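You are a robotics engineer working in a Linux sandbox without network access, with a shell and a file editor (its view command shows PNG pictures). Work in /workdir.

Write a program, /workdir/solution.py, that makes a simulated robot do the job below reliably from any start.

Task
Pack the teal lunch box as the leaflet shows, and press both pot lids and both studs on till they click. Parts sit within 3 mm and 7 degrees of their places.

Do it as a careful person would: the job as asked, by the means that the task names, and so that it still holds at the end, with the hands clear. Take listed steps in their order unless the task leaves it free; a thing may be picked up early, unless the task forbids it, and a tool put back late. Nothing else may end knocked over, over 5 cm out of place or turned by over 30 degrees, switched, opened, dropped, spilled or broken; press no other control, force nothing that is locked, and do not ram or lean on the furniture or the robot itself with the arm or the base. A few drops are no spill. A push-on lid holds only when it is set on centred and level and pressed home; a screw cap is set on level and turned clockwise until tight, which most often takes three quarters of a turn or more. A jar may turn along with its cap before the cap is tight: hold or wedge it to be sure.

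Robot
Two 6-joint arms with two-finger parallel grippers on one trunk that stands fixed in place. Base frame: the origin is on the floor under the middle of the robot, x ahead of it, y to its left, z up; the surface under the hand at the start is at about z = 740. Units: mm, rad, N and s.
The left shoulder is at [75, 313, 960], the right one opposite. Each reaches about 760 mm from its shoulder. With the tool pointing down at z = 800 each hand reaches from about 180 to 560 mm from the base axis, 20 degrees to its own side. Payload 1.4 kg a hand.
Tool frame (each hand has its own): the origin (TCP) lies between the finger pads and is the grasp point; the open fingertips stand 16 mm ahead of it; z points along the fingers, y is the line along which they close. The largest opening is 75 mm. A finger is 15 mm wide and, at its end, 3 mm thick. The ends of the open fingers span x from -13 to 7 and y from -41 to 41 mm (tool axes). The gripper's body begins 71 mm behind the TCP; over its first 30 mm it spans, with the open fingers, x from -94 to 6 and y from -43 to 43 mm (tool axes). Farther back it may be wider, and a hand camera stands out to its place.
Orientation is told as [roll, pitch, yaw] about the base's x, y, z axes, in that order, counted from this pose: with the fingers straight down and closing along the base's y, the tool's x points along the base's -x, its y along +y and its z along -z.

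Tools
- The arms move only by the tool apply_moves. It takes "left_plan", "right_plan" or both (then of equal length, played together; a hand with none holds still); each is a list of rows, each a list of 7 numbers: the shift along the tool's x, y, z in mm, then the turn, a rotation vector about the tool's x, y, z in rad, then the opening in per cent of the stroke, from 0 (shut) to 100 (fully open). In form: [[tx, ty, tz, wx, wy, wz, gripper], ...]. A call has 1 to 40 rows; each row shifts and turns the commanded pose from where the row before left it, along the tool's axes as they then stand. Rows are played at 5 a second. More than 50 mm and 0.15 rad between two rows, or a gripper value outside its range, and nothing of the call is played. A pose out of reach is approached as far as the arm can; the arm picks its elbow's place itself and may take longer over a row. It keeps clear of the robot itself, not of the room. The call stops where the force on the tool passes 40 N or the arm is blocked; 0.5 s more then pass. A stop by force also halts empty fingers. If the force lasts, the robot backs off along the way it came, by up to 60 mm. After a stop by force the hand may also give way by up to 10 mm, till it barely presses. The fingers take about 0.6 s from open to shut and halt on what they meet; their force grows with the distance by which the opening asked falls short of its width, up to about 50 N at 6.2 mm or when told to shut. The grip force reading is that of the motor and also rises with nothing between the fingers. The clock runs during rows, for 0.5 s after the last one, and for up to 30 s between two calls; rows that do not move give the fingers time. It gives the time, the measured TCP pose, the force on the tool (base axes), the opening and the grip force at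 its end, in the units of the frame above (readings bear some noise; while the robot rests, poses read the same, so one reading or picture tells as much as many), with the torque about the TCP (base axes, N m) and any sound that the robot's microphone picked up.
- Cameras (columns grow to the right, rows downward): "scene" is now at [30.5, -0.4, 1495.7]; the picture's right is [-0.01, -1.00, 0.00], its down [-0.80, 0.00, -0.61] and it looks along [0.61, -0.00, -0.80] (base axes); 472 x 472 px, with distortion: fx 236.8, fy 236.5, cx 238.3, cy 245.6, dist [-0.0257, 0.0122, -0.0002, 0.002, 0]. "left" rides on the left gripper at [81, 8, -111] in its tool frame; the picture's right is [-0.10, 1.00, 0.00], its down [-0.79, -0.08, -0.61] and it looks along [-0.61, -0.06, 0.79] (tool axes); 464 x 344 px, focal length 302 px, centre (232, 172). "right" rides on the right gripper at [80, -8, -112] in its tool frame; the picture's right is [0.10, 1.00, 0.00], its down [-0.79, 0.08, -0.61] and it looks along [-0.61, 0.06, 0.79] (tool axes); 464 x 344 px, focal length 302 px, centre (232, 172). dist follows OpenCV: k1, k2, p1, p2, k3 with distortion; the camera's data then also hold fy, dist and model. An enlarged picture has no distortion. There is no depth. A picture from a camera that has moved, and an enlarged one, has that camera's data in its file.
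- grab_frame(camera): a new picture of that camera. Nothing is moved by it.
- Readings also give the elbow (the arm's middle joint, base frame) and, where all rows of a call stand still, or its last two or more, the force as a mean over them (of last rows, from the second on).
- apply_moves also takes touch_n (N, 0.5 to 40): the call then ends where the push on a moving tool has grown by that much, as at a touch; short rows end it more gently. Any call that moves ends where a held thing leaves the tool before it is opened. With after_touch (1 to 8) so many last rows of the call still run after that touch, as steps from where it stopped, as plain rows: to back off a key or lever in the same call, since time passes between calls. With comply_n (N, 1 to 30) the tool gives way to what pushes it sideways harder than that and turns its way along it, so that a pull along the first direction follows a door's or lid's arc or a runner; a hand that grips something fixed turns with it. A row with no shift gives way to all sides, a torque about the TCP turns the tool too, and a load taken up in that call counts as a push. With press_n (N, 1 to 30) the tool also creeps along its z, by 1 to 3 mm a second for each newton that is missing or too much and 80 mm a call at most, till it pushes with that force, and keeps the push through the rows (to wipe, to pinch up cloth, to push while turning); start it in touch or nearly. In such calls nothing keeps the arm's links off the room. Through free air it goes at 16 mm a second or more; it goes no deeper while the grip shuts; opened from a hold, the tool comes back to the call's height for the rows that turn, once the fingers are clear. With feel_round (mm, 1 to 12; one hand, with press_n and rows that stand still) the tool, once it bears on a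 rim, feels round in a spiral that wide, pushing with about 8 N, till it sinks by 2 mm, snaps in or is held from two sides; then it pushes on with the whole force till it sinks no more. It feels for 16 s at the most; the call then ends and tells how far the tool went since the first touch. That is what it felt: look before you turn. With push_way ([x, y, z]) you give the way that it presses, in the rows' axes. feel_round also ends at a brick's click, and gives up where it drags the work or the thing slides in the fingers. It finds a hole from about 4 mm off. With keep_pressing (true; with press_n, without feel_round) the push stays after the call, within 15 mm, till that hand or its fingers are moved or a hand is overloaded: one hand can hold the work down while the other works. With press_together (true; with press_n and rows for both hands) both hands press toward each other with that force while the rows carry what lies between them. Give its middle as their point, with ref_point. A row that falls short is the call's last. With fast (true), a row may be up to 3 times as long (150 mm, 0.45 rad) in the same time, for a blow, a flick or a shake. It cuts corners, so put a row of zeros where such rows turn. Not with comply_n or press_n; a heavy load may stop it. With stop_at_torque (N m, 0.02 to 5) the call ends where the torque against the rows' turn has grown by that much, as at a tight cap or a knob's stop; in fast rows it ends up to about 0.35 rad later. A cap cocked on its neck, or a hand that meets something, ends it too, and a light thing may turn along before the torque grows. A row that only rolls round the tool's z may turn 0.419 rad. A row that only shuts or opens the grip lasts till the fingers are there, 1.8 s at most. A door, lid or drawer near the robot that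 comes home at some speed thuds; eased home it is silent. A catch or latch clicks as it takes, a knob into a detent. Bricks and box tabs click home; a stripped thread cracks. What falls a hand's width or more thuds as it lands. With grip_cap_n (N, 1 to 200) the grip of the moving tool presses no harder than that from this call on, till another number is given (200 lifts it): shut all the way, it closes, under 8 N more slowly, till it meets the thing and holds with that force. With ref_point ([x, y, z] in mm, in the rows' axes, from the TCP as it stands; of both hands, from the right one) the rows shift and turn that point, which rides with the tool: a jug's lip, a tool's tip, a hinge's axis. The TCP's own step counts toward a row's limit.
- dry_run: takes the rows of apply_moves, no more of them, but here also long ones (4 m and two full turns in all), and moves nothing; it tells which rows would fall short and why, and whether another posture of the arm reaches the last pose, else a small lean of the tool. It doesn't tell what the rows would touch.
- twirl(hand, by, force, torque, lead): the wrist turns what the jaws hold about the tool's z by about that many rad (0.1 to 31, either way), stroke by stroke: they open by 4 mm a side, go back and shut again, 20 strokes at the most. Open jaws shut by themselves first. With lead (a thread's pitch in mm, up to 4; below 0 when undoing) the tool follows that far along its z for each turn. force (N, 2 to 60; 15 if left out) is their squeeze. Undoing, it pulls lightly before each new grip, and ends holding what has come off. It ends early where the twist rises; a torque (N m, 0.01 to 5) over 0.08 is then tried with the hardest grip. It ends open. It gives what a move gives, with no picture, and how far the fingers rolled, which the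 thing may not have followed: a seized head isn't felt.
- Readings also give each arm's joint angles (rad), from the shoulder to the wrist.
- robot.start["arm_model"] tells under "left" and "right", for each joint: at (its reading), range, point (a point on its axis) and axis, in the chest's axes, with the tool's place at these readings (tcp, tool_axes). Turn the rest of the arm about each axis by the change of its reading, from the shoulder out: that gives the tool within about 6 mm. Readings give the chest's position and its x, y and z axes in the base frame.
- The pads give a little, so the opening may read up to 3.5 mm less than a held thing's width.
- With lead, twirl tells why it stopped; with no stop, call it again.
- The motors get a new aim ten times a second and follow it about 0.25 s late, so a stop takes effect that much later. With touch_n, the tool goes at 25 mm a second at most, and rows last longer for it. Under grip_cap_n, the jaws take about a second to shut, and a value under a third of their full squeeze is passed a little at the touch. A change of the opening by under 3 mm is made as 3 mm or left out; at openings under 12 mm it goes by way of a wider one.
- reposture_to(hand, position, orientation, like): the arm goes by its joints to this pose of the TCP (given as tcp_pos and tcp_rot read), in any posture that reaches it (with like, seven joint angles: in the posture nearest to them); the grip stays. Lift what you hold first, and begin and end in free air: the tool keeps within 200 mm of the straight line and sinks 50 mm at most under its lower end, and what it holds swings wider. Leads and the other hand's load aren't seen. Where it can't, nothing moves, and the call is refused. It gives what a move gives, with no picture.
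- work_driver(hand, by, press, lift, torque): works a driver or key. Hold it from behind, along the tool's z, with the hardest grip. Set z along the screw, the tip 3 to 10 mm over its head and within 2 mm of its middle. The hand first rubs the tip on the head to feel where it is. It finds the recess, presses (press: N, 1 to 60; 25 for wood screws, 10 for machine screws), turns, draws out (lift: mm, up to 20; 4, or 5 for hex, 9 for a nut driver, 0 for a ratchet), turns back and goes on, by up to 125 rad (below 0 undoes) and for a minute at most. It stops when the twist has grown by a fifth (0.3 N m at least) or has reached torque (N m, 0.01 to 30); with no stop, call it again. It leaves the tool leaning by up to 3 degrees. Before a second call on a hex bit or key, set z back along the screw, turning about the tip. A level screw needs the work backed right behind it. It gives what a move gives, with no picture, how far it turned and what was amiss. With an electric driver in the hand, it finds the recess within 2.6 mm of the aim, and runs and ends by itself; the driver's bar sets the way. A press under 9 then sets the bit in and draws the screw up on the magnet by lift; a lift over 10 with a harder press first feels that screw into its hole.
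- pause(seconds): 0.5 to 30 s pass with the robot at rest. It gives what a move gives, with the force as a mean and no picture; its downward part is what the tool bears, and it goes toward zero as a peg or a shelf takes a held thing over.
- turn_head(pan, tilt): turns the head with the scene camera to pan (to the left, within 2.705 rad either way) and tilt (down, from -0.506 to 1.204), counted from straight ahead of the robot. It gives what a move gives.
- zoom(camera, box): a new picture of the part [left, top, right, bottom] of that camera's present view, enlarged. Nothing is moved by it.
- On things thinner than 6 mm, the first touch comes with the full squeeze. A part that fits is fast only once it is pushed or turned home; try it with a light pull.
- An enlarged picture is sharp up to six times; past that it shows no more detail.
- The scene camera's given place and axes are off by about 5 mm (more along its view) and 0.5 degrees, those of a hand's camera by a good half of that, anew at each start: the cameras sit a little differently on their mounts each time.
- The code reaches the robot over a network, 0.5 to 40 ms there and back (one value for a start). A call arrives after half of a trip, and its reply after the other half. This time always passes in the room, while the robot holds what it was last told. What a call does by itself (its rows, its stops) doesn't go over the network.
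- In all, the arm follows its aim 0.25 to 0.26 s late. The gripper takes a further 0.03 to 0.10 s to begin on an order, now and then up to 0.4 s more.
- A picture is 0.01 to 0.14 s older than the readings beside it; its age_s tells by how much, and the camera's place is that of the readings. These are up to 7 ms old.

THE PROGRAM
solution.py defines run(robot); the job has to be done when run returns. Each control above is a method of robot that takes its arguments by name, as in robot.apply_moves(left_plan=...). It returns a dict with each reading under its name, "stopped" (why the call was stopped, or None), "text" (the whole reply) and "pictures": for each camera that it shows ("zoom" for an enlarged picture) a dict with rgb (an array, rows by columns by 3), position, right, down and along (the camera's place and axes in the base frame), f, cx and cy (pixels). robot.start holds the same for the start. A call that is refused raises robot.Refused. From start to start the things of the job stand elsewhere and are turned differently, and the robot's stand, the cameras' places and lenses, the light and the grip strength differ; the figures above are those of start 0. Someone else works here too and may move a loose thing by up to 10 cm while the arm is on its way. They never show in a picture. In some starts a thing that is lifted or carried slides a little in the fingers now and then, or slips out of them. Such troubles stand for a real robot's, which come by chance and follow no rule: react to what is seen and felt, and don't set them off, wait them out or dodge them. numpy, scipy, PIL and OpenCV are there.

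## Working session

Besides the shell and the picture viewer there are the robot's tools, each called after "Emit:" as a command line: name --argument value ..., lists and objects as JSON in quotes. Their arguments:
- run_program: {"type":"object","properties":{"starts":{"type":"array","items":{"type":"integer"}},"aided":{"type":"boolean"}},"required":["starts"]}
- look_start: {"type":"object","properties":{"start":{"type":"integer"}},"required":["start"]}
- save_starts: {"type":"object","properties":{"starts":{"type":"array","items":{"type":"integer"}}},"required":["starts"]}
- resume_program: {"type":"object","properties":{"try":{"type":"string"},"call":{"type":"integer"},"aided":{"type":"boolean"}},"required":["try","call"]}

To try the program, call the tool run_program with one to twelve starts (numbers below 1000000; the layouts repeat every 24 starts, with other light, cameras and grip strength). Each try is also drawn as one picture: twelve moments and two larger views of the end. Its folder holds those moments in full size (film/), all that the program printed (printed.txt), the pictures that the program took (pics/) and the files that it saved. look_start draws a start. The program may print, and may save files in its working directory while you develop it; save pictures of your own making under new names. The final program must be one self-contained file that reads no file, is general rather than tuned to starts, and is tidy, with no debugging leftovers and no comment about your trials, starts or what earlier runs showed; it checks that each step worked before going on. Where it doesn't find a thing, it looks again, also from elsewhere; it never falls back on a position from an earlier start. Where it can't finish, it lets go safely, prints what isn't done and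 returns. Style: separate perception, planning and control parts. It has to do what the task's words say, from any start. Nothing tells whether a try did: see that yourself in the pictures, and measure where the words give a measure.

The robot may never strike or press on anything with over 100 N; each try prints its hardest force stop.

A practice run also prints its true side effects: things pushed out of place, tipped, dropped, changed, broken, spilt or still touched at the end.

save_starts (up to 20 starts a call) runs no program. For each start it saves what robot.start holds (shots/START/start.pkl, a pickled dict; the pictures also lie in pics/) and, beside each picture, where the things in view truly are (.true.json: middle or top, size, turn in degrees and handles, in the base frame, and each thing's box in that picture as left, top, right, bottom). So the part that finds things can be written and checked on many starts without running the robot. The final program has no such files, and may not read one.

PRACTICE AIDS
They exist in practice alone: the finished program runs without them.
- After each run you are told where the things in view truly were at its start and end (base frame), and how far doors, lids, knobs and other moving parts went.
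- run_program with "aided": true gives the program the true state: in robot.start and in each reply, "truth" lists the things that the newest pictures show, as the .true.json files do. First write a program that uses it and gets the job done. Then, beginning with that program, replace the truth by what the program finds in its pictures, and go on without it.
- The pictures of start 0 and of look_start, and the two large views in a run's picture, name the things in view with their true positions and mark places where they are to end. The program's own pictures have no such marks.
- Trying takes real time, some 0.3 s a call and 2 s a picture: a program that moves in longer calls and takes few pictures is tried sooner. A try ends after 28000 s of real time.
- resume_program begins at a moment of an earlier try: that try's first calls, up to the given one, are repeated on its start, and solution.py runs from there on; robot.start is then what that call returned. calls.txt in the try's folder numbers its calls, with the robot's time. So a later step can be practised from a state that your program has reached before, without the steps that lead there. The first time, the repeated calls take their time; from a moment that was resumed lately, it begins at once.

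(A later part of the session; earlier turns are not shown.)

```bash
cd /workdir && wc -l src/*.py && ls dev runs 2>/dev/null | head -100
```

```text
    14 src/_head.py
   134 src/a_geom.py
    65 src/b_kin.py
   256 src/c_parts.py
   333 src/d_vision.py
   346 src/e_world.py
   150 src/f_eyes.py
   411 src/g_plan.py
   143 src/h_arm.py
   341 src/i_job.py
  2193 total
dev:
ba.py
base0.py
base1.py
bl.py
boxfit.py
boxfit2.py
boxfit3.py
col1.py
col2.py
common.py
crops.py
ctr.py
dbg.py
dry.py
e1.py
e10.py
e2.py
e3.py
e4.py
e5.py
e6.py
e7.py
e8.py
e9.py
ed.py
errs.py
ex12.py
ex12b.py
finger.py
finger2.py
hs.py
hv.py
ins.py
jn.py
jn2.py
kin.py
kinfit.py
kinfit2.py
kinfit3.py
leaf.py
log.pkl
pf1.py
pf2.py
pf3.py
pfit.py
pl1.py
pl2.py
q.py
room.py
room2.py
rp.py
sum.sh
sv1.py
sz.py
t1.py
tail.py
tilts.py
tr.sh
trace.txt
vis0.py
x9.py

runs:
002_start0
003_start0
004_start0
005_start0
005_start4
005_start7
006_start0
006_start8
007_start1
007_start3
008_start0
008_start1
008_start10
008_start11
008_start2
008_start3
008_start4
008_start5
008_start6
008_start7
008_start8
008_start9
009_start0
010_start0
011_start0
011_start3
012_start0
013_start0
013_start1
014_start0
014_start7
015_start0
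015_start1
016_start0
016_start1
017_start1
```

```bash
cd /workdir && wc -c src/*.py && cat src/_head.py src/a_geom.py src/b_kin.py
```

```text
   373 src/_head.py
  4525 src/a_geom.py
  3681 src/b_kin.py
 12354 src/c_parts.py
 18178 src/d_vision.py
 17322 src/e_world.py
  8793 src/f_eyes.py
 23803 src/g_plan.py
  7088 src/h_arm.py
 15595 src/i_job.py
111712 total
import contextlib
import itertools
from dataclasses import dataclass, field, replace
from functools import cache, cached_property
from typing import NamedTuple

import cv2
import numpy as np
from scipy.linalg import block_diag
from scipy.ndimage import gaussian_filter1d, maximum_filter1d
from scipy.spatial import ConvexHull
from scipy.spatial.transform import Rotation


# ----------------------------------------------------------------------------------------------
# Geometry
# ----------------------------------------------------------------------------------------------

EX, EY, EZ = np.eye(3)
DOWN = np.diag([-1.0, 1.0, -1.0])  # tool axes with the fingers down, closing along the base's y


def unit(v):
    return np.asarray(v, float) / (np.linalg.norm(v, axis=-1, keepdims=True) + 1e-12)


def turn(vector):
    return cv2.Rodrigues(np.asarray(vector, float))[0]


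def turn_vector(R):
    return Rotation.from_matrix(R).as_rotvec()


def turn_onto(a, b):
    """The smallest rotation that takes the direction a to b."""
    axis = np.cross(a, b)
    return turn(unit(axis) * np.arctan2(np.linalg.norm(axis), np.dot(a, b)))


def pose(R=np.eye(3), p=(0, 0, 0)):
    T = np.eye(4)
    T[:3, :3], T[:3, 3] = R, p
    return T


def shift(x, y, z):
    return pose(p=(x, y, z))


def spin(axis, degrees):
    return pose(turn(axis * np.radians(degrees)))


def inverse(T):
    return pose(T[:3, :3].T, -T[:3, :3].T @ T[:3, 3])


def apply(T, points):
    return np.asarray(points, float) @ T[:3, :3].T + T[:3, 3]


def nudged(T, step):
    """T shifted by step[:3] and turned about its own origin by step[3:], in the outer axes."""
    return pose(turn(step[3:]) @ T[:3, :3], T[:3, 3] + step[:3])


def difference(T, origin):
    """The step that nudges origin onto T."""
    return np.r_[T[:3, 3] - origin[:3, 3], turn_vector(T[:3, :3] @ origin[:3, :3].T)]


def raised(T, height):
    return shift(0, 0, height) @ T


def gap(A, B):
    """Distance (mm) and angle (degrees) between two poses."""
    step = difference(A, B)
    return np.linalg.norm(step[:3]), np.degrees(np.linalg.norm(step[3:]))


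def between(A, B, share):
    return nudged(A, difference(B, A) * share)


def heading(T):
    return np.degrees(np.arctan2(T[1, 0], T[0, 0]))


def ring(radius, z, count=48, centre=(0, 0)):
    angle = np.arange(count) * 2 * np.pi / count
    return np.c_[centre[0] + radius * np.cos(angle), centre[1] + radius * np.sin(angle), np.full(count, float(z))]


def rectangle(xs, ys, z, corner=0.0):
    """Outline of a level rectangle with rounded corners."""
    points = []
    for k, (x, y) in enumerate([(xs[1] - corner, ys[1] - corner), (xs[0] + corner, ys[1] - corner),
                                (xs[0] + corner, ys[0] + corner), (xs[1] - corner, ys[0] + corner)]):
        for angle in (k + np.linspace(0, 1, 5 if corner else 1)) * np.pi / 2:
            points.append((x + corner * np.cos(angle), y + corner * np.sin(angle), z))
    return np.array(points, float)


def layers(zs, edge):
    """Heights and insets of the slices through a prism whose top and bottom edges are rounded."""
    angles = np.linspace(0, np.pi / 2, 4) if edge else [0.0]
    return [(z + way * edge * (1 - np.sin(a)), edge * (1 - np.cos(a))) for z, way in zip(zs, (1, -1)) for a in angles]


def block(xs, ys, zs, edge=0.0, corner=0.0):
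    corner = max(corner, edge)
    return np.vstack([rectangle((xs[0] + d, xs[1] - d), (ys[0] + d, ys[1] - d), z, corner - d)
                      for z, d in layers(zs, edge)])


def cylinder(radius, zs, edge=0.0, centre=(0, 0), count=48):
    return np.vstack([ring(radius - d, z, count, centre) for z, d in layers(zs, edge)])


def both(size):
    return -size / 2, size / 2


class Solid:
    """A convex body, as the planes that bound it."""

    def __init__(self, corners):
        self.corners = np.asarray(corners, float)
        planes = ConvexHull(self.corners).equations
        _, first = np.unique(planes.round(3) + 0.0, axis=0, return_index=True)
        self.normals, self.offsets = planes[first, :3], planes[first, 3]
        self.centre = (self.corners.min(0) + self.corners.max(0)) / 2
        self.radius = np.linalg.norm(self.corners - self.centre, axis=1).max()

    def distance(self, points):
        """Distance of the points from the body, never overstated; negative inside."""
        return (points @ self.normals.T + self.offsets).max(axis=-1)

    def entry(self, eye, points, margin):
        """Where the lines from the eye enter the body grown by margin, as shares of the way to the points."""
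        start = self.normals @ eye + self.offsets - margin
        slope = (points - eye) @ self.normals.T
        slope[np.abs(slope) < 1e-9] = 1e-9
        share = -start / slope
        enter = np.where(slope < 0, share, 0.0).max(axis=1)
        return np.where(enter < np.where(slope > 0, share, np.inf).min(axis=1), enter, np.inf)
# ----------------------------------------------------------------------------------------------
# Arm kinematics
# ----------------------------------------------------------------------------------------------

HANDS = ("left", "right")
HOME = np.array([0.0, 0.45, 1.6, 0.8, 0.0, 0.0])  # a posture well inside all limits


class Kinematics:
    """Closed-form kinematics of one arm. Joints: azimuth, shoulder, elbow, wrist pitch, wrist swing, roll."""

    SHOULDER_OFFSET, UPPER_ARM, WRIST = 20.0, 264.0, 74.0
    FOREARM, FOREARM_BEND = np.hypot(245.0, 60.0), np.arctan2(60.0, 245.0)
    TOOL = np.array([44.0, 0.0, 166.3])  # the TCP, seen from where the last two axes cross
    MASSES = np.array([1.3, 1.0, 0.45, 0.4, 0.6])  # kg, from the upper arm to the gripper
    LOW = np.array([-2.58, -1.53, 0.04, -1.53, -1.53, -2.059])
    HIGH = np.array([2.58, 2.05, 3.05, 1.53, 1.53, 2.059])

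    def __init__(self, hand):
        self.base = np.array([60.0, 300.0 if hand == "left" else -300.0, 960.0])

    def chain(self, q):
        """Tool pose, and a point on and the direction of each joint's axis."""
        R = turn(EZ * q[0])
        shoulder = self.base + R[:, 0] * self.SHOULDER_OFFSET
        elbow = shoulder + R @ turn(EY * q[1])[:, 2] * self.UPPER_ARM
        wrist = elbow + R @ turn(EY * (q[1] + q[2] - self.FOREARM_BEND))[:, 2] * self.FOREARM
        link = R @ turn(EY * (q[1] + q[2] + q[3]))
        cross = wrist + link[:, 2] * self.WRIST
        tool = link @ turn(EX * q[4]) @ turn(EZ * q[5])
        points = np.array([self.base, shoulder, elbow, wrist, cross, cross])
        axes = np.array([EZ, R[:, 1], R[:, 1], R[:, 1], link[:, 0], tool[:, 2]])
        return pose(tool, cross + tool @ self.TOOL), points, axes

    def joints(self, T):
        """Joint angles for tool poses (..., 4, 4); the arm is nearly straight where they are too far."""
        R = T[..., :3, :3]
        cross = T[..., :3, 3] - R @ self.TOOL - self.base
        azimuth = np.arctan2(cross[..., 1], cross[..., 0])
        out = np.stack([np.cos(azimuth), np.sin(azimuth), 0 * azimuth], -1)
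        side = np.stack([-np.sin(azimuth), np.cos(azimuth), 0 * azimuth], -1)
        x, y, z = R[..., 0], R[..., 1], R[..., 2]
        pitch = np.arctan2((z * out).sum(-1), z[..., 2]) % (2 * np.pi)
        swing = -np.arcsin(np.clip((z * side).sum(-1), -1, 1))
        roll = np.arctan2((x * side).sum(-1), (y * side).sum(-1))
        r = (cross * out).sum(-1) - self.SHOULDER_OFFSET - self.WRIST * np.sin(pitch)
        h = cross[..., 2] - self.WRIST * np.cos(pitch)
        span = np.hypot(r, h)
        a, b = self.UPPER_ARM, self.FOREARM
        bend = np.arccos(np.clip((span ** 2 - a * a - b * b) / (2 * a * b), -1, 0.985))
        shoulder = np.arctan2(r, h) - np.arctan2(b * np.sin(bend), a + b * np.cos(bend))
        elbow = bend + self.FOREARM_BEND
        return np.stack([azimuth, shoulder, elbow, pitch - shoulder - elbow, swing, roll], -1)

    def ease(self, q):
        """Above 0 for joint angles that the arm can take; 1 or more where it is well inside all its limits."""
        room = np.minimum(q - self.LOW, self.HIGH - q).min(-1)
        return np.minimum((q[..., 2] - self.FOREARM_BEND - 0.35) / 0.4, (room - 0.08) / 0.2)

    def torques(self, q):
        """What the arm's weight puts on each joint (N m)."""
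        T, points, axes = self.chain(q)
        middles = np.array([*(points[1:4] + points[2:5]) / 2, points[4] + 10 * T[:3, 2], apply(T, (-40, 0, -95))])
        moments = np.cross(middles - points[:, None], -9.81e-3 * self.MASSES[:, None] * EZ)
        return np.sum(np.sum(moments * axes[:, None], axis=2) * np.triu(np.ones((6, 5)), -1), axis=1)
```

```bash
cd /workdir && cat src/c_parts.py
```

```text
# ----------------------------------------------------------------------------------------------
# The parts, as convex pieces in their own axes (mm)
# ----------------------------------------------------------------------------------------------

TABLE = 740.0
ROUND = 24  # a round part is treated as having this many like sides


@dataclass(eq=False)
class Kind:
    """Shape, colours and handling of one kind of thing."""
    name: str
    size: tuple  # of the block or cylinder about the origin that the fingers take
    colours: str  # the names of those that its surface shows
    sides: int = 2  # how many turns about z leave it looking the same
    two_way: bool = True  # the same upside down
    topples: bool = True  # may lie on its side or its top
    squeeze: float = 25.0  # N
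    outlines: list = field(default_factory=list)  # (corners, colour, style of the edge)
    solids: list = field(default_factory=list)  # (Solid, colour)
    seats: list = field(default_factory=list)  # (kind, pose) of what it is made to hold

    def solid(self, corners, colour=None):
        self.solids.append((Solid(corners), colour))
        return self

    def outline(self, corners, colour, style="outer"):
        self.outlines.append((corners, colour, style))
        return self

    def piece(self, corners, colour):
        return self.solid(corners, colour).outline(corners, colour)

    def joined(self, parts):
        """The kind of thing that this one makes with other kinds in their poses on it."""
        whole = replace(self, outlines=list(self.outlines), solids=list(self.solids))
        for kind, T in parts:
            whole.outlines += [(apply(T, corners), colour, style) for corners, colour, style in kind.outlines]
            whole.solids += [(Solid(apply(T, solid.corners)), colour) for solid, colour in kind.solids]
        return whole

    def squashed(self, axis, share):
        """The same, pressed to a share of its width along an axis."""
        return replace(self, outlines=[], solids=[]).joined([(self, pose(np.eye(3) - (1 - share) * np.outer(axis, axis)))])

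    @cached_property
    def corners(self):
        points = np.vstack([solid.corners for solid, _ in self.solids])
        return points[ConvexHull(points).vertices]

    @property
    def soft(self):
        return self.squeeze == GENTLE

    @cached_property
    def radius(self):
        return np.linalg.norm(self.corners, axis=1).max()

    @cached_property
    def symmetries(self):
        return np.array([spin(EZ, 360 * k / self.sides) @ spin(EX, flip)
                         for flip in (0, 180)[:1 + self.two_way] for k in range(self.sides)])

    @cached_property
    def rests(self):
        """The ways in which it can lie on a level top, upright first."""
        lying = [spin(EX, 90)] + [spin(EY, 90)] * (self.sides == 2) + [spin(EX, 180)] * (not self.two_way)
        return [T for T in [np.eye(4)] + lying * self.topples if self.steadiness(T) > 0.1]

    def steadiness(self, T):
        """Its least width over its height, in a pose."""
        sizes = np.ptp(apply(T, self.corners), axis=0)
        return sizes[:2].min() / sizes[2]

    def standing(self, T, level):
        """T raised or lowered so that the thing's lowest point is at that level."""
        return raised(T, level - apply(T, self.corners)[:, 2].min())

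    def likest(self, goal, T):
        """Of all poses in which the thing looks as it does at the goal, the nearest to T."""
        goal = max(goal @ self.symmetries, key=lambda other: np.sum(other[:3, :3] * T[:3, :3]))
        return pose(turn_onto(T[:3, 2], goal[:3, 2]) @ T[:3, :3], goal[:3, 3]) if self.sides == ROUND else goal


def brick(name, size, colour, edge, **traits):
    return Kind(name, size, colour, **traits).piece(block(*map(both, size), edge), colour)


def drum(name, width, height, colour, edge, **traits):
    kind = Kind(name, (width, width, height), colour, sides=ROUND, **traits)
    return kind.piece(cylinder(width / 2, both(height), edge, count=36), colour)


def make_sandwich():
    kind = Kind("sandwich", (52, 52, 46), "crumb ham green", sides=4, squeeze=GENTLE)
    kind.piece(block(both(51), both(51), both(12), 2.0), "bread glare")
    for way in (-1, 1):
        kind.piece(block(both(51), both(51), sorted((way * 11, way * 23)), 3.1), "bread glare")
        kind.piece(np.vstack([rectangle(both(width), both(width), way * z, 1.0)
                              for width, z in ((53, 6.2), (53, 7.8), (52, 10.7))]), "ham green")
        kind.outline(rectangle(both(49.4), both(49.4), way * 22.15, 2.2), "bread glare", "crease")
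    return kind


def make_flapjack():
    kind = Kind("flapjack", (48, 32, 43), "brown", two_way=False, squeeze=GENTLE)
    return kind.piece(block(*map(both, kind.size), 3.0), "brown crumb")


def make_cucumber():
    kind = drum("cucumber", 34.7, 44, "green pale", 0.0, squeeze=GENTLE)
    return kind.outline(ring(15.7, 22.05), "pale").outline(ring(15.7, -22.05), "pale")


def make_pot(colour, filling):
    kind = Kind(colour + " pot", (52, 52, 42), f"{colour} {filling}", ROUND, two_way=False, topples=False, squeeze=15.0)
    kind.piece(np.vstack([ring(26, 21), ring(24.7, -20), ring(23.7, -21)]), colour)
    return kind.outline(ring(24.3, 21.05), kind.colours, "crease")


def make_pot_lid(colour):
    return drum(colour + " pot lid", 58, 12, colour, 0.8, two_way=False, topples=False, squeeze=35.0)


def make_stud():
    kind = Kind("stud", (20, 20, 20), "lime", sides=ROUND, two_way=False, squeeze=40.0)
    kind.piece(np.vstack([ring(r, z, 24) for r, z in ((10.5, 3), (10.5, 7.6), (7.5, 9.1), (3, 10))]), "lime green")
    kind.piece(cylinder(9.3, (-10, 3), count=24), "lime green")
    return kind.outline(ring(4.5, -10.05, 24), "lime", "dark")


def make_lid():
    """The clear lid; its origin is in the middle of the handle's bar."""
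    kind = Kind("clear lid", (68.7, 13.2, 11.2), "lime", two_way=False, topples=False, squeeze=45.0)
    kind.piece(block(both(69.8), both(13.6), both(11.6), 3.3), "lime")
    kind.solid(block(both(217), both(146), (-LID_DROP, -19.6)), "clear")
    for way in (-1, 1):
        kind.piece(block(sorted((way * 25.1, way * 34.9)), both(13.6), (-19.6, -4.6), 1.0), "lime")
        kind.piece(cylinder(12, (-LID_DROP, EYELET - LID_DROP), centre=(way * PEG_X, 0), count=24), "lime")
    return kind


def make_box():
    """The lunch box; its origin is on the table under its middle, and x points to the pots' end."""
    kind = Kind("lunch box", (217.8, 146, RIM), "teal", sides=1, two_way=False, topples=False)
    shell = [rectangle(both(217.8 - 2 * inset), both(146 - 2 * inset), z, 6.0)
             for z, inset in ((0, 7), (0.9, 3.5), (3.5, 0.9), (7, 0), (RIM - 1.2, 0), (RIM, 1.2))]
    kind.outline(np.vstack(shell), "teal")
    kind.outline(rectangle(both(211.9), both(140.6), RIM, 1.0), "teal", "dark")
    kind.solid(block(both(215), both(144), (0, FLOOR)), "teal")
    for x in (-41.9, -22.9, 42.1):
        kind.solid(block((x - 1.4, x + 1.4), both(141), (0, PARTITION)), "teal")
        kind.outline(rectangle((x - 1.4, x + 1.4), both(142), PARTITION), "teal", "bright")
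    for way in (-1, 1):
        kind.solid(block(sorted((way * 105.9, way * 108.8)), both(144), (0, RIM)), "teal")
        kind.solid(block(both(215), sorted((way * 70.3, way * 73)), (0, RIM)), "teal")
        kind.piece(block(sorted((way * 107.6, way * 135)), both(27.4), (RIM - 5, RIM), 1.0, 1.5), "teal")
        kind.piece(np.vstack([cylinder(3.9, (RIM, PEG - 2), centre=(way * PEG_X, 0), count=16),
                              ring(2.6, PEG, 16, (way * PEG_X, 0))]), "teal")
        kind.outline(ring(30.3, COLLAR, centre=(POT_X, way * POT_Y)), "teal", "bright")
        kind.outline(ring(26.5, COLLAR, centre=(POT_X, way * POT_Y)), "teal", "dark")
        rings = np.array([ring(r, z, 10, (POT_X, way * POT_Y)) for r in (27.9, 30.3) for z in (FLOOR, COLLAR)])
        for k in range(10):
            kind.solid(rings[:, (k - 1, k)].reshape(-1, 3), "teal")
    return kind


def make_board(name, sides):
    kind = Kind(name, (308.6, 228, BOARD), "white", sides=sides, two_way=False, topples=False)
    return kind.piece(block(both(308.6), both(228), (0, BOARD), 1.0), "white")


def make_food_board():
    """The board with the dividers' rack and the ice pack's stand."""
    kind = make_board("food board", sides=1)
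    kind.piece(block((75.5, 149.2), (3.8, 96.2), (BOARD, 22.8)), "wood")
    kind.piece(block((-134.4, 15.2), (74.8, 102), (BOARD, 20.5)), "wood")
    kind.seats = [(DIVIDER, shift(112, y, 35)) for y in (15, 50, 85)] + [(ICE_PACK, shift(-60, 88.5, 35))]
    return kind


GENTLE = 3.5  # N, a squeeze that leaves no dent in soft food
FLOOR, COLLAR, PARTITION, RIM, PEG = 4.0, 15.6, 32.4, 34.0, 49.7  # heights in the box
BOARD, PEG_X, POT_X, POT_Y, LID_DROP, EYELET = 10.0, 122.1, 74.7, 35.0, 50.4, 3.8

DIVIDER = brick("divider", (60, 2.8, 49.4), "lime", 0.8)
ICE_PACK = brick("ice pack", (137.5, 14.8, 50), "blue", 3.0, squeeze=40.0)
CHEESE = brick("cheese", (48, 32, 44), "yellow", 2.0, squeeze=GENTLE)
SANDWICH, CUCUMBER, FLAPJACK = make_sandwich(), make_cucumber(), make_flapjack()
RED_POT, YELLOW_POT = make_pot("red", "jam"), make_pot("yellow", "bread")
RED_LID, YELLOW_LID = make_pot_lid("red"), make_pot_lid("yellow")
STUD, CLEAR_LID, BOX = make_stud(), make_lid(), make_box()
FOOD_BOARD, LID_BOARD = make_food_board(), make_board("lid board", sides=2)


@dataclass(eq=False)
class Seat:
    """The place of one part, in the box or on the part in another seat."""
    kind: Kind
    pose: np.ndarray
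    entry: float = 0.0  # of a close fit: how far above its place the part is first guided
    snap: float = 0.0  # of a push fit: how far above its place it begins to bear
    base: "Seat" = None

    def __str__(self):
        return self.kind.name


def seat_in_box(kind, x, y, entry=0.0, yaw=0.0, level=FLOOR, snap=0.0):
    return Seat(kind, kind.standing(shift(x, y, 0) @ spin(EZ, yaw), level), entry, snap)


POTS = [seat_in_box(kind, POT_X, y, entry=11.6) for kind, y in ((RED_POT, -POT_Y), (YELLOW_POT, POT_Y))]
CONTENTS = [
    *(seat_in_box(DIVIDER, x, y, entry=30) for x, y in ((-74.6, 0), (9.6, 24), (9.6, -24))),
    seat_in_box(ICE_PACK, -32.4, 0, entry=30, yaw=90),
    *(seat_in_box(SANDWICH, -74.5, y) for y in (36.8, -36.8)),
    *(seat_in_box(kind, 9.6, y) for kind, y in ((CHEESE, -48), (CUCUMBER, 0), (FLAPJACK, 48))),
    *POTS,
    *(Seat(lid, shift(0, 0, 18), 9.0, 2.0, pot) for lid, pot in zip((RED_LID, YELLOW_LID), POTS)),
]
LEAFLET = CONTENTS + [
    seat_in_box(CLEAR_LID, 0, 0, entry=16, level=RIM),
    *(seat_in_box(STUD, x, 0, entry=12, level=RIM + EYELET, snap=4.0) for x in (-PEG_X, PEG_X)),
]

COUNTER = np.array([(x, y, z) for z in (TABLE, 905) for x, y in (  # the kitchen's worktop, from the table's middle
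    (500, -532), (20, -532), (-55, -550), (-112, -585), (-152, -650), (-175, -760), (-175, -1200), (500, -1200))])
PLATFORM = block((-200, 152), (-480, 480), (815, 895))  # the slab that carries the arms

# A finger from tip to root, in the tool's axes: z, least x, most x, inner face, outer face (y beyond the opening).
FINGER = np.array([(16, -3.5, 5.35, 0.2, 2.05), (14.5, -4.1, 6.15, -0.35, 2.65), (11, -5.4, 4.95, -0.9, 4.05),
                   (6, -10.4, 4.9, -0.75, 5.0), (0, -16.5, 4.9, -0.55, 6.05), (-8, -24.2, 5.2, 0.0, 7.15),
                   (-14, -29.4, 5.9, 0.3, 8.35), (-22, -35.9, 6.1, 0.7, 11.6), (-32, -44, 6.1, 1.1, 15.7),
                   (-42, -52.2, 5.75, 1.55, 20.4), (-50, -58.8, 4.55, 1.9, 24.4)])
PALM = block((-94, 7), both(128), (-135, -52))
CAMERA = np.vstack([rectangle((0, x), both(44), z) for x, z in ((84, -94), (104, -120), (104, -135))])
WRIST = cylinder(45, (-215, -135), centre=(-44, 0), count=12)
STROKE = 75.0


def fingers(width, slices=(0, 2, 4, 6, 8, 10)):
    """The pieces of both fingers between those slices, at an opening."""
    return [np.array([(x, way * (width / 2 + y), z) for z, x0, x1, y0, y1 in FINGER[first:last + 1]
                      for x in (x0, x1) for y in (y0, y1)])
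            for way in (-1, 1) for first, last in itertools.pairwise(slices)]


def make_fingertips():
    kind = Kind("fingertips", (60, STROKE, 40), "black")
    for piece in fingers(STROKE, range(8)):
        kind.piece(piece, "black")
    return kind


FINGERTIPS = make_fingertips()
```

```bash
cd /workdir && cat src/d_vision.py
```

```text
# ----------------------------------------------------------------------------------------------
# Perception: fitting a thing's outline to a picture
# ----------------------------------------------------------------------------------------------

TABLE_TINT = np.array([180.0, 140.0, 100.0])  # pictures are balanced so that the table has this colour
COLOURS = {  # hue (degrees), saturation and value, each as lowest, highest and the width of the fade beyond
    "teal": ((162, 197, 12), (0.25, 1, 0.12), (0.06, 9, 0.04)),
    "blue": ((201, 224, 6), (0.3, 1, 0.12), (0.25, 9, 0.1)),
    "lime": ((61, 105, 7), (0.45, 1, 0.2), (0.25, 9, 0.1)),
    "green": ((58, 125, 8), (0.42, 1, 0.2), (0.05, 0.75, 0.15)),
    "pale": ((52, 100, 6), (0.13, 0.42, 0.06), (0.35, 9, 0.1)),
    "red": ((-16, 16, 6), (0.4, 1, 0.2), (0.22, 9, 0.1)),
    "jam": ((-22, 8, 6), (0.4, 1, 0.2), (0.2, 9, 0.1)),
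    "yellow": ((37, 54, 3), (0.52, 1, 0.16), (0.4, 9, 0.12)),
    "brown": ((22, 34, 3), (0.72, 1, 0.14), (0.25, 0.9, 0.1)),
    "bread": ((34, 52, 3.5), (0.22, 0.68, 0.08), (0.4, 9, 0.1)),
    "crumb": ((34, 48, 2.5), (0.2, 0.42, 0.06), (0.7, 9, 0.1)),
    "glare": ((24, 50, 3), (0.17, 0.3, 0.04), (0.72, 9, 0.08)),
    "ham": ((-15, 20, 4), (0.3, 0.8, 0.1), (0.3, 1.1, 0.1)),
    "wood": ((26, 42, 4), (0.45, 0.9, 0.1), (0.35, 1.1, 0.1)),
    "white": ((-30, 330, 1), (0, 0.22, 0.07), (0.62, 9, 0.15)),
}


def window(x, low, high, fade):
    return np.clip((x - low) / fade + 1, 0, 1) * np.clip((high - x) / fade + 1, 0, 1)


def likeness(rgb, colours):
    """How well (0 to 1) balanced colours fit any of the named ones."""
    hue, saturation, value = cv2.split(cv2.cvtColor(np.float32(rgb) / 255, cv2.COLOR_RGB2HSV))
    channels = (hue + 30) % 360 - 30, saturation, value
    return np.max([np.prod([window(x, *limits) for x, limits in zip(channels, COLOURS[colour])], axis=0)
                   for colour in colours.split()], axis=0)


@cache
def akin(colours, others):
    """Whether two sets of named colours can look the same."""
    return any(all(a[0] < b[1] and b[0] < a[1] for a, b in zip(COLOURS[one], COLOURS[other]))
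               for one in colours.split() for other in others.split() if one in COLOURS and other in COLOURS)


def unveiled(profiles):
    """Rows of colours that are seen through the clear lid, as they would be without it."""
    return (profiles - 0.92 * profiles.min(axis=(1, 2), keepdims=True)) * 2.2


@dataclass(eq=False)
class View:
    """A picture without distortion, and where its camera is believed to be."""
    rgb: np.ndarray
    focal: float
    centre: np.ndarray
    pose: np.ndarray
    in_the_way: list = field(default_factory=list)  # the solids of the robot and its load, placed from the camera

    @property
    def screens(self):
        return [(self.pose @ T, solid, colour) for T, solid, colour in self.in_the_way]

    def screen(self, solids):
        self.in_the_way += [(inverse(self.pose) @ T, solid, colour) for T, solid, colour in solids]

    @property
    def eye(self):
        return self.pose[:3, 3]

    def project(self, points):
        local = (points - self.eye) @ self.pose[:3, :3]
        return local[..., :2] / np.maximum(local[..., 2:], 1.0) * self.focal + self.centre, local[..., 2]

    def in_front(self, corners):
        """Of a convex piece, the part that lies in front of the camera."""
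        depth = (corners - self.eye) @ self.pose[:3, 2] - 25.0
        front = depth > 0
        a, b = corners[front, None], corners[None, ~front]
        share = depth[front, None] / (depth[front, None] - depth[None, ~front])
        return np.vstack([corners[front], (a + (b - a) * share[..., None]).reshape(-1, 3)])

    def rays(self, pixels):
        """The steps along the pixels' lines of sight for one unit of depth."""
        flat = (np.asarray(pixels, float) - self.centre) / self.focal
        return flat @ self.pose[:3, :2].T + self.pose[:3, 2]

    def at_level(self, pixels, level):
        rays = self.rays(pixels)
        return self.eye + rays * (level - self.eye[2]) / np.minimum(rays[..., 2:], -1e-3)

    def covers(self, pixels, border=4):
        return ((pixels > border) & (pixels < np.array(self.rgb.shape[1::-1]) - border)).all(axis=-1)

    def sample(self, pixels):
        return cv2.remap(self.rgb, np.float32(pixels - 0.5), None, cv2.INTER_LINEAR, borderMode=cv2.BORDER_REPLICATE)


def placed_solids(kind, T):
    return [(T, solid, colour) for solid, colour in kind.solids]


def robot_solids(pieces, T=np.eye(4)):
    return [(T, Solid(piece), "robot") for piece in pieces]


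def in_line(view, solids, middle, radius):
    """Those of the solids that may overlap a ball in the picture."""
    if not solids:
        return []
    offsets = np.array([T[:3, :3] @ solid.centre + T[:3, 3] for T, solid, _ in solids] + [middle]) - view.eye
    sizes = np.array([solid.radius for _, solid, _ in solids] + [radius]) + 20
    cones = np.arcsin(np.minimum(sizes / np.linalg.norm(offsets, axis=1), 1))
    apart = np.arccos(np.clip(unit(offsets[:-1]) @ unit(offsets[-1]), -1, 1))
    return list(itertools.compress(solids, apart < cones[:-1] + cones[-1]))


def first_met(view, solids, points, margin=0.0, clear=False):
    """The colour of the first opaque (or clear) solid on each line of sight, and its distance over the point's."""
    colours, shares = np.full(len(points), "", object), np.full(len(points), np.inf)
    rays = unit(points - view.eye)
    for T, solid, colour in (item for item in solids if (item[2] == "clear") == clear):
        offset = apply(T, solid.centre) - view.eye
        near = np.flatnonzero(offset @ offset - (rays @ offset) ** 2 < (solid.radius + margin + 1) ** 2)
        if len(near):
            back = inverse(T)
            share = solid.entry(apply(back, view.eye), apply(back, points[near]), margin)
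            first = share < shares[near]
            colours[near[first]], shares[near[first]] = colour, share[first]
    return colours, shares


def contour(view, corners, spacing):
    """Points along the outline of a convex piece as the camera sees it, and their outward normals in the picture."""
    corners = view.in_front(corners)
    pixels, depth = view.project(corners)
    hull = cv2.convexHull(np.float32(pixels), returnPoints=False).ravel() if len(corners) else []
    if len(hull) < 3:
        return np.zeros((0, 3)), np.zeros((0, 2))
    following = np.roll(hull, -1)
    sides = pixels[following] - pixels[hull]
    lengths = np.linalg.norm(sides, axis=1)
    ends = np.cumsum(lengths)
    run = np.arange(spacing / 2, ends[-1], spacing)
    side = np.searchsorted(ends, run)
    a, b, share = hull[side], following[side], 1 - (ends[side] - run) / lengths[side]
    share = (share * depth[a] / (share * depth[a] + (1 - share) * depth[b]))[:, None]
    return corners[a] * (1 - share) + corners[b] * share, unit(sides[side, ::-1] * (1, -1))


class Edges:
    """The edge points that a thing in a given pose should show, and what the picture has across each of them."""

    def __init__(self, view, kind, T, others, coarse=False):
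        self.view = view
        scale = view.focal / max(view.project(T[:3, 3])[1], 50.0)
        spacing = np.clip(kind.radius * scale / 12, 2.5, 7.0)
        outlines = [(*contour(view, apply(T, corners), spacing), colour, style)
                    for corners, colour, style in kind.outlines if style in ("outer", "crease") or not coarse]
        points, normals = (np.vstack([outline[k] for outline in outlines]) for k in (0, 1))
        colours, styles = (np.repeat([outline[k] for outline in outlines], [len(o[0]) for o in outlines])
                           for k in (2, 3))
        pixels, depth = view.project(points)
        outer = styles == "outer"
        beside = view.eye + view.rays(pixels + 0.8 * normals * outer[:, None]) * (depth[:, None] - 1.5)
        keep, blends = view.covers(pixels), np.zeros(len(points), bool)  # blends: a like colour lies behind
        own, screens = placed_solids(kind, T), view.screens
        for solids, margin in ((screens, 1.5), (own, -0.2), (others, 0.3)):
            met, share = first_met(view, solids, beside[keep], margin)
            blends[keep] |= outer[keep] & np.fromiter(map(akin, met, colours[keep]), bool)
            keep[keep] = (share > 1) & ~((met == colours[keep]) & outer[keep] & (solids is own))
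        if len({colour for _, colour in kind.solids}) > 1:  # a piece of which a mere sliver shows has no clear edge
            met, _ = first_met(view, own, view.eye + view.rays(pixels - 3 * normals)[keep])
            keep[keep] = met == colours[keep]
        self.pixels, self.normals, self.colours, self.styles, self.blends = (
            a[keep] for a in (pixels, normals, colours, styles, blends))
        self.veiled = first_met(view, screens + own + others, beside[keep], clear=True)[1] < 1
        self.scale, self.unlit = scale, None  # unlit: too dark to tell, once it is measured
        across = self.normals @ view.pose[:3, :2].T
        lean = np.sum(self.normals * (self.pixels - view.centre), axis=1, keepdims=True) / view.focal
        gradient = (across - lean * view.pose[:3, 2]) * view.focal / depth[keep, None]
        self.jacobian = np.c_[gradient, np.cross(points[keep] - T[:3, 3], gradient)]  # pixels per nudge of T

    def __len__(self):
        return len(self.pixels)

    def measure(self, reach):
        """Offsets across each edge point (pixels), and how much each of them looks like that edge (0 to 1)."""
        steps = np.arange(-int(2 * reach) - 7, int(2 * reach) + 8) / 2
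        lines = self.pixels[:, None] + steps[:, None] * self.normals[:, None]
        along = self.normals[:, None, ::-1] * (1, -1)
        profile = sum(self.view.sample(lines + k * along) for k in (-1.2, 0, 1.2)) / 3
        self.unlit = profile[:, len(steps) // 2 - 6:len(steps) // 2 + 7].max(axis=(1, 2)) < 50
        profile[self.veiled] = unveiled(profile[self.veiled])
        slope = 2 * gaussian_filter1d(profile, 1.4, axis=1, order=1)
        inner, outer = (sum(np.roll(profile, way * k, axis=1) for k in (3, 4, 5, 6)) / 4 for way in (1, -1))
        strength, match = np.linalg.norm(slope, axis=2), np.zeros(profile.shape[:2])
        for colour, style in set(zip(self.colours, self.styles)):
            rows = (self.colours == colour) & (self.styles == style)
            if colour == "black":
                match[rows] = window(inner[rows].max(2) / (outer[rows].max(2) + 1), 0, 0.62, 0.15) * window(
                    np.ptp(inner[rows], axis=2), 0, 45, 15) * window(outer[rows].max(2), 70, 999, 25)
                continue
            inside = likeness(inner[rows], colour)
            outside = likeness(outer[rows], colour.replace("bread glare", "crumb glare"))  # shaded wood is like bread
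            if style == "outer":
                match[rows] = inside * (1 - np.where(self.blends[rows, None], 0.3, 0.8) * outside)
            elif style == "crease":
                match[rows] = inside
            else:
                match[rows] = inside * outside
                strength[rows] = np.maximum(slope[rows].sum(axis=2) * (-0.55 if style == "bright" else 0.55), 0)
        before, after = np.roll(strength, 1, axis=1), np.roll(strength, -1, axis=1)
        peak = (strength >= before) & (strength > after)
        offsets = steps + 0.25 * (before - after) / np.minimum(before - 2 * strength + after, -1e-6) * peak
        score = peak * match * window(strength, 5, 999, 3.5) * (0.6 + 0.4 * np.minimum(strength / 25, 1))
        return offsets[:, 7:-7], score[:, 7:-7]


@dataclass(eq=False)
class Fit:
    """A pose fitted to a picture. The picture's cost of a nudge x of it is x.information.x - 2 pull.x."""
    pose: np.ndarray
    quality: float = 0.0  # the share of its edge points that the picture bears out
    count: int = 0
    information: np.ndarray = None
    pull: np.ndarray = None
    surprise: float = 0.0  # its squared distance from the expected pose, in deviations

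    @property
    def support(self):
        """The edge points that it explains beyond chance, less a toll for being unlikely."""
        return (self.quality - 0.2) * self.count - 4 * np.log1p(self.surprise / 4)

    @property
    def sound(self):
        """Whether it is taken for the thing; the more edge points, the smaller a share of them will do."""
        return self.quality > min(0.5, 0.33 + 17 / (self.count + 1))


def fit_outline(view, kind, expected, spread, others, start=None):
    """The likeliest pose of a thing, given the picture and a prior of that mean and covariance."""
    T, stiffness = expected if start is None else start, np.linalg.inv(spread)
    others, reach = in_line(view, others, T[:3, 3], kind.radius), None
    for _ in range(6):
        edges = Edges(view, kind, T, others, coarse=reach is None or reach > 6)
        if len(edges) < 10:
            return Fit(T, count=len(edges))
        J, rows = edges.jacobian, np.arange(len(edges))
        finest = max(1.5, 0.7 * edges.scale)
        reach = reach or np.clip(2.5 * np.sqrt(np.sum(J @ spread * J, axis=1).mean()), 2 * finest, 24)
        offsets, score = edges.measure(reach + 1)
        step, drift = np.zeros(6), difference(T, expected)
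        for width in np.maximum(reach * np.array([0.7, 0.55, 0.4, 0.3]), 0.6 * finest):
            misses = offsets - (J @ step)[:, None]
            best = (score * np.exp(-0.5 * (misses / width) ** 2)).argmax(axis=1)
            offset, miss, found = offsets[rows, best], misses[rows, best], score[rows, best]
            weight = found / (1 + (2 * miss / width) ** 2) / (0.7 * width) ** 2
            information = J.T @ (J * weight[:, None])
            step = np.linalg.solve(information + stiffness, J.T @ (weight * offset) - stiffness @ drift)
        T, miss = nudged(T, step), offset - J @ step
        if reach <= finest:
            break
        reach = max(reach / 2, finest)
    borne_out = window(found, 0.35, 1, 0.25) * window(np.abs(miss), 0, 0.45 * finest, 0.45 * finest)
    share = np.where(edges.unlit, 0.15, np.where(edges.blends | (edges.styles != "outer"), 0.4, 1.0))
    drift = difference(T, expected)
    return Fit(T, borne_out @ share / (share.sum() + 3), len(edges), information, J.T @ (weight * miss),
               drift @ stiffness @ drift)


def best_fit(view, kind, expected, spread, others, tries):
    """Fit from the expected pose and, while that leaves doubt, from so many other likely poses."""
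    best, chance = fit_outline(view, kind, expected, spread, others), np.random.default_rng(0)
    for k in range(tries if best.count >= 10 else 0):
        if best.quality < 0.8:
            start = nudged(best.pose if k % 2 else expected, chance.multivariate_normal(np.zeros(6), 0.4 * spread))
            best = max(best, fit_outline(view, kind, expected, spread, others, start), key=lambda fit: fit.support)
    return best


def silhouette(view, kind, T, shape, origin=(0, 0), scale=1.0, own=False):
    """A mask of the thing in a part of the picture; with own, less the wooden pieces."""
    mask = np.zeros(shape, np.uint8)
    for corners, colour, style in kind.outlines:
        pixels, _ = view.project(view.in_front(apply(T, corners)))
        if style == "outer" and len(pixels) and np.ptp(corners, axis=0).all():
            hull = cv2.convexHull(np.int32(((pixels - origin) * scale - 0.5) * 8))
            cv2.fillConvexPoly(mask, hull, int(not own or colour != "wood"), shift=3)
    return mask


def likely_poses(view, kind, evidence, ground):
    """Resting poses whose silhouettes match the blobs of a map of the thing's colours, as (score, pose)."""
    found = []
    blobs = cv2.morphologyEx(np.uint8(evidence > 0.5), cv2.MORPH_OPEN, np.ones((3, 3), np.uint8))
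    count, _, stats, middles = cv2.connectedComponentsWithStats(blobs)
    for (left, top, width, height, area), middle in zip(stats[1:], middles[1:]):
        spot = view.at_level(middle, TABLE + 20)
        density = view.focal / view.project(spot)[1]
        if area > 0.25 * np.prod(sorted(kind.size)[:2]) * density ** 2:
            found += match_blob(view, kind, evidence, ground, middle, (left, top, width, height))
    return sorted(found, key=lambda item: -item[0])


def match_blob(view, kind, evidence, ground, middle, bounds):
    """The best matches of each way of resting with one blob, as (score, pose)."""
    found, density = [], view.focal / view.project(view.at_level(middle, TABLE + 20))[1]
    scale = min(1.0, 22 / (np.sqrt(np.prod(sorted(kind.size)[1:])) * density / 2))
    half = int(1.25 * kind.radius * density * scale) + 4
    slack = np.array(bounds[2:]) * scale / 2 + 0.3 * half
    size = np.int32(2 * (slack + half)) + 1
    origin = np.array(bounds[:2]) + np.array(bounds[2:]) / 2 - size / 2 / scale
    M = np.c_[np.eye(2) * scale, -origin * scale + (scale - 1) / 2]
    patch = cv2.warpAffine(cv2.blur(evidence, (int(1 / scale + 0.5),) * 2), M, tuple(size))
    for rest in kind.rests:
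        height = kind.standing(rest, 0)[2, 3]
        spot = view.at_level(middle, ground(view.at_level(middle, TABLE + height)) + height)
        span = 360 / kind.sides if abs(rest[2, 2]) > 0.5 else 180 if kind.two_way else 360
        matches = []
        for yaw in np.arange(0, span, 10 if span > 20 else 20):
            T = pose(p=spot) @ spin(EZ, yaw) @ rest
            inside = silhouette(view, kind, T, (2 * half,) * 2, middle - half / scale, scale, own=True)
            around = cv2.dilate(inside, np.ones((7, 7), np.uint8)) - inside
            template = np.float32(inside / max(inside.sum(), 1) - 0.8 * around / max(around.sum(), 1))
            _, score, _, corner = cv2.minMaxLoc(cv2.matchTemplate(patch, template, cv2.TM_CCORR))
            pixel = origin + (np.array(corner) + half) / scale
            level = ground(view.at_level(pixel, spot[2])) + height
            matches.append((score, yaw, pose(T[:3, :3], view.at_level(pixel, level))))
        matches.sort(key=lambda match: -match[0])
        apart = [m for m in matches if 25 < abs(m[1] - matches[0][1]) < span - 25]
        found += [(score, T) for score, _, T in matches[:1] + apart[:1] if score > 0.15]
    return found
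```

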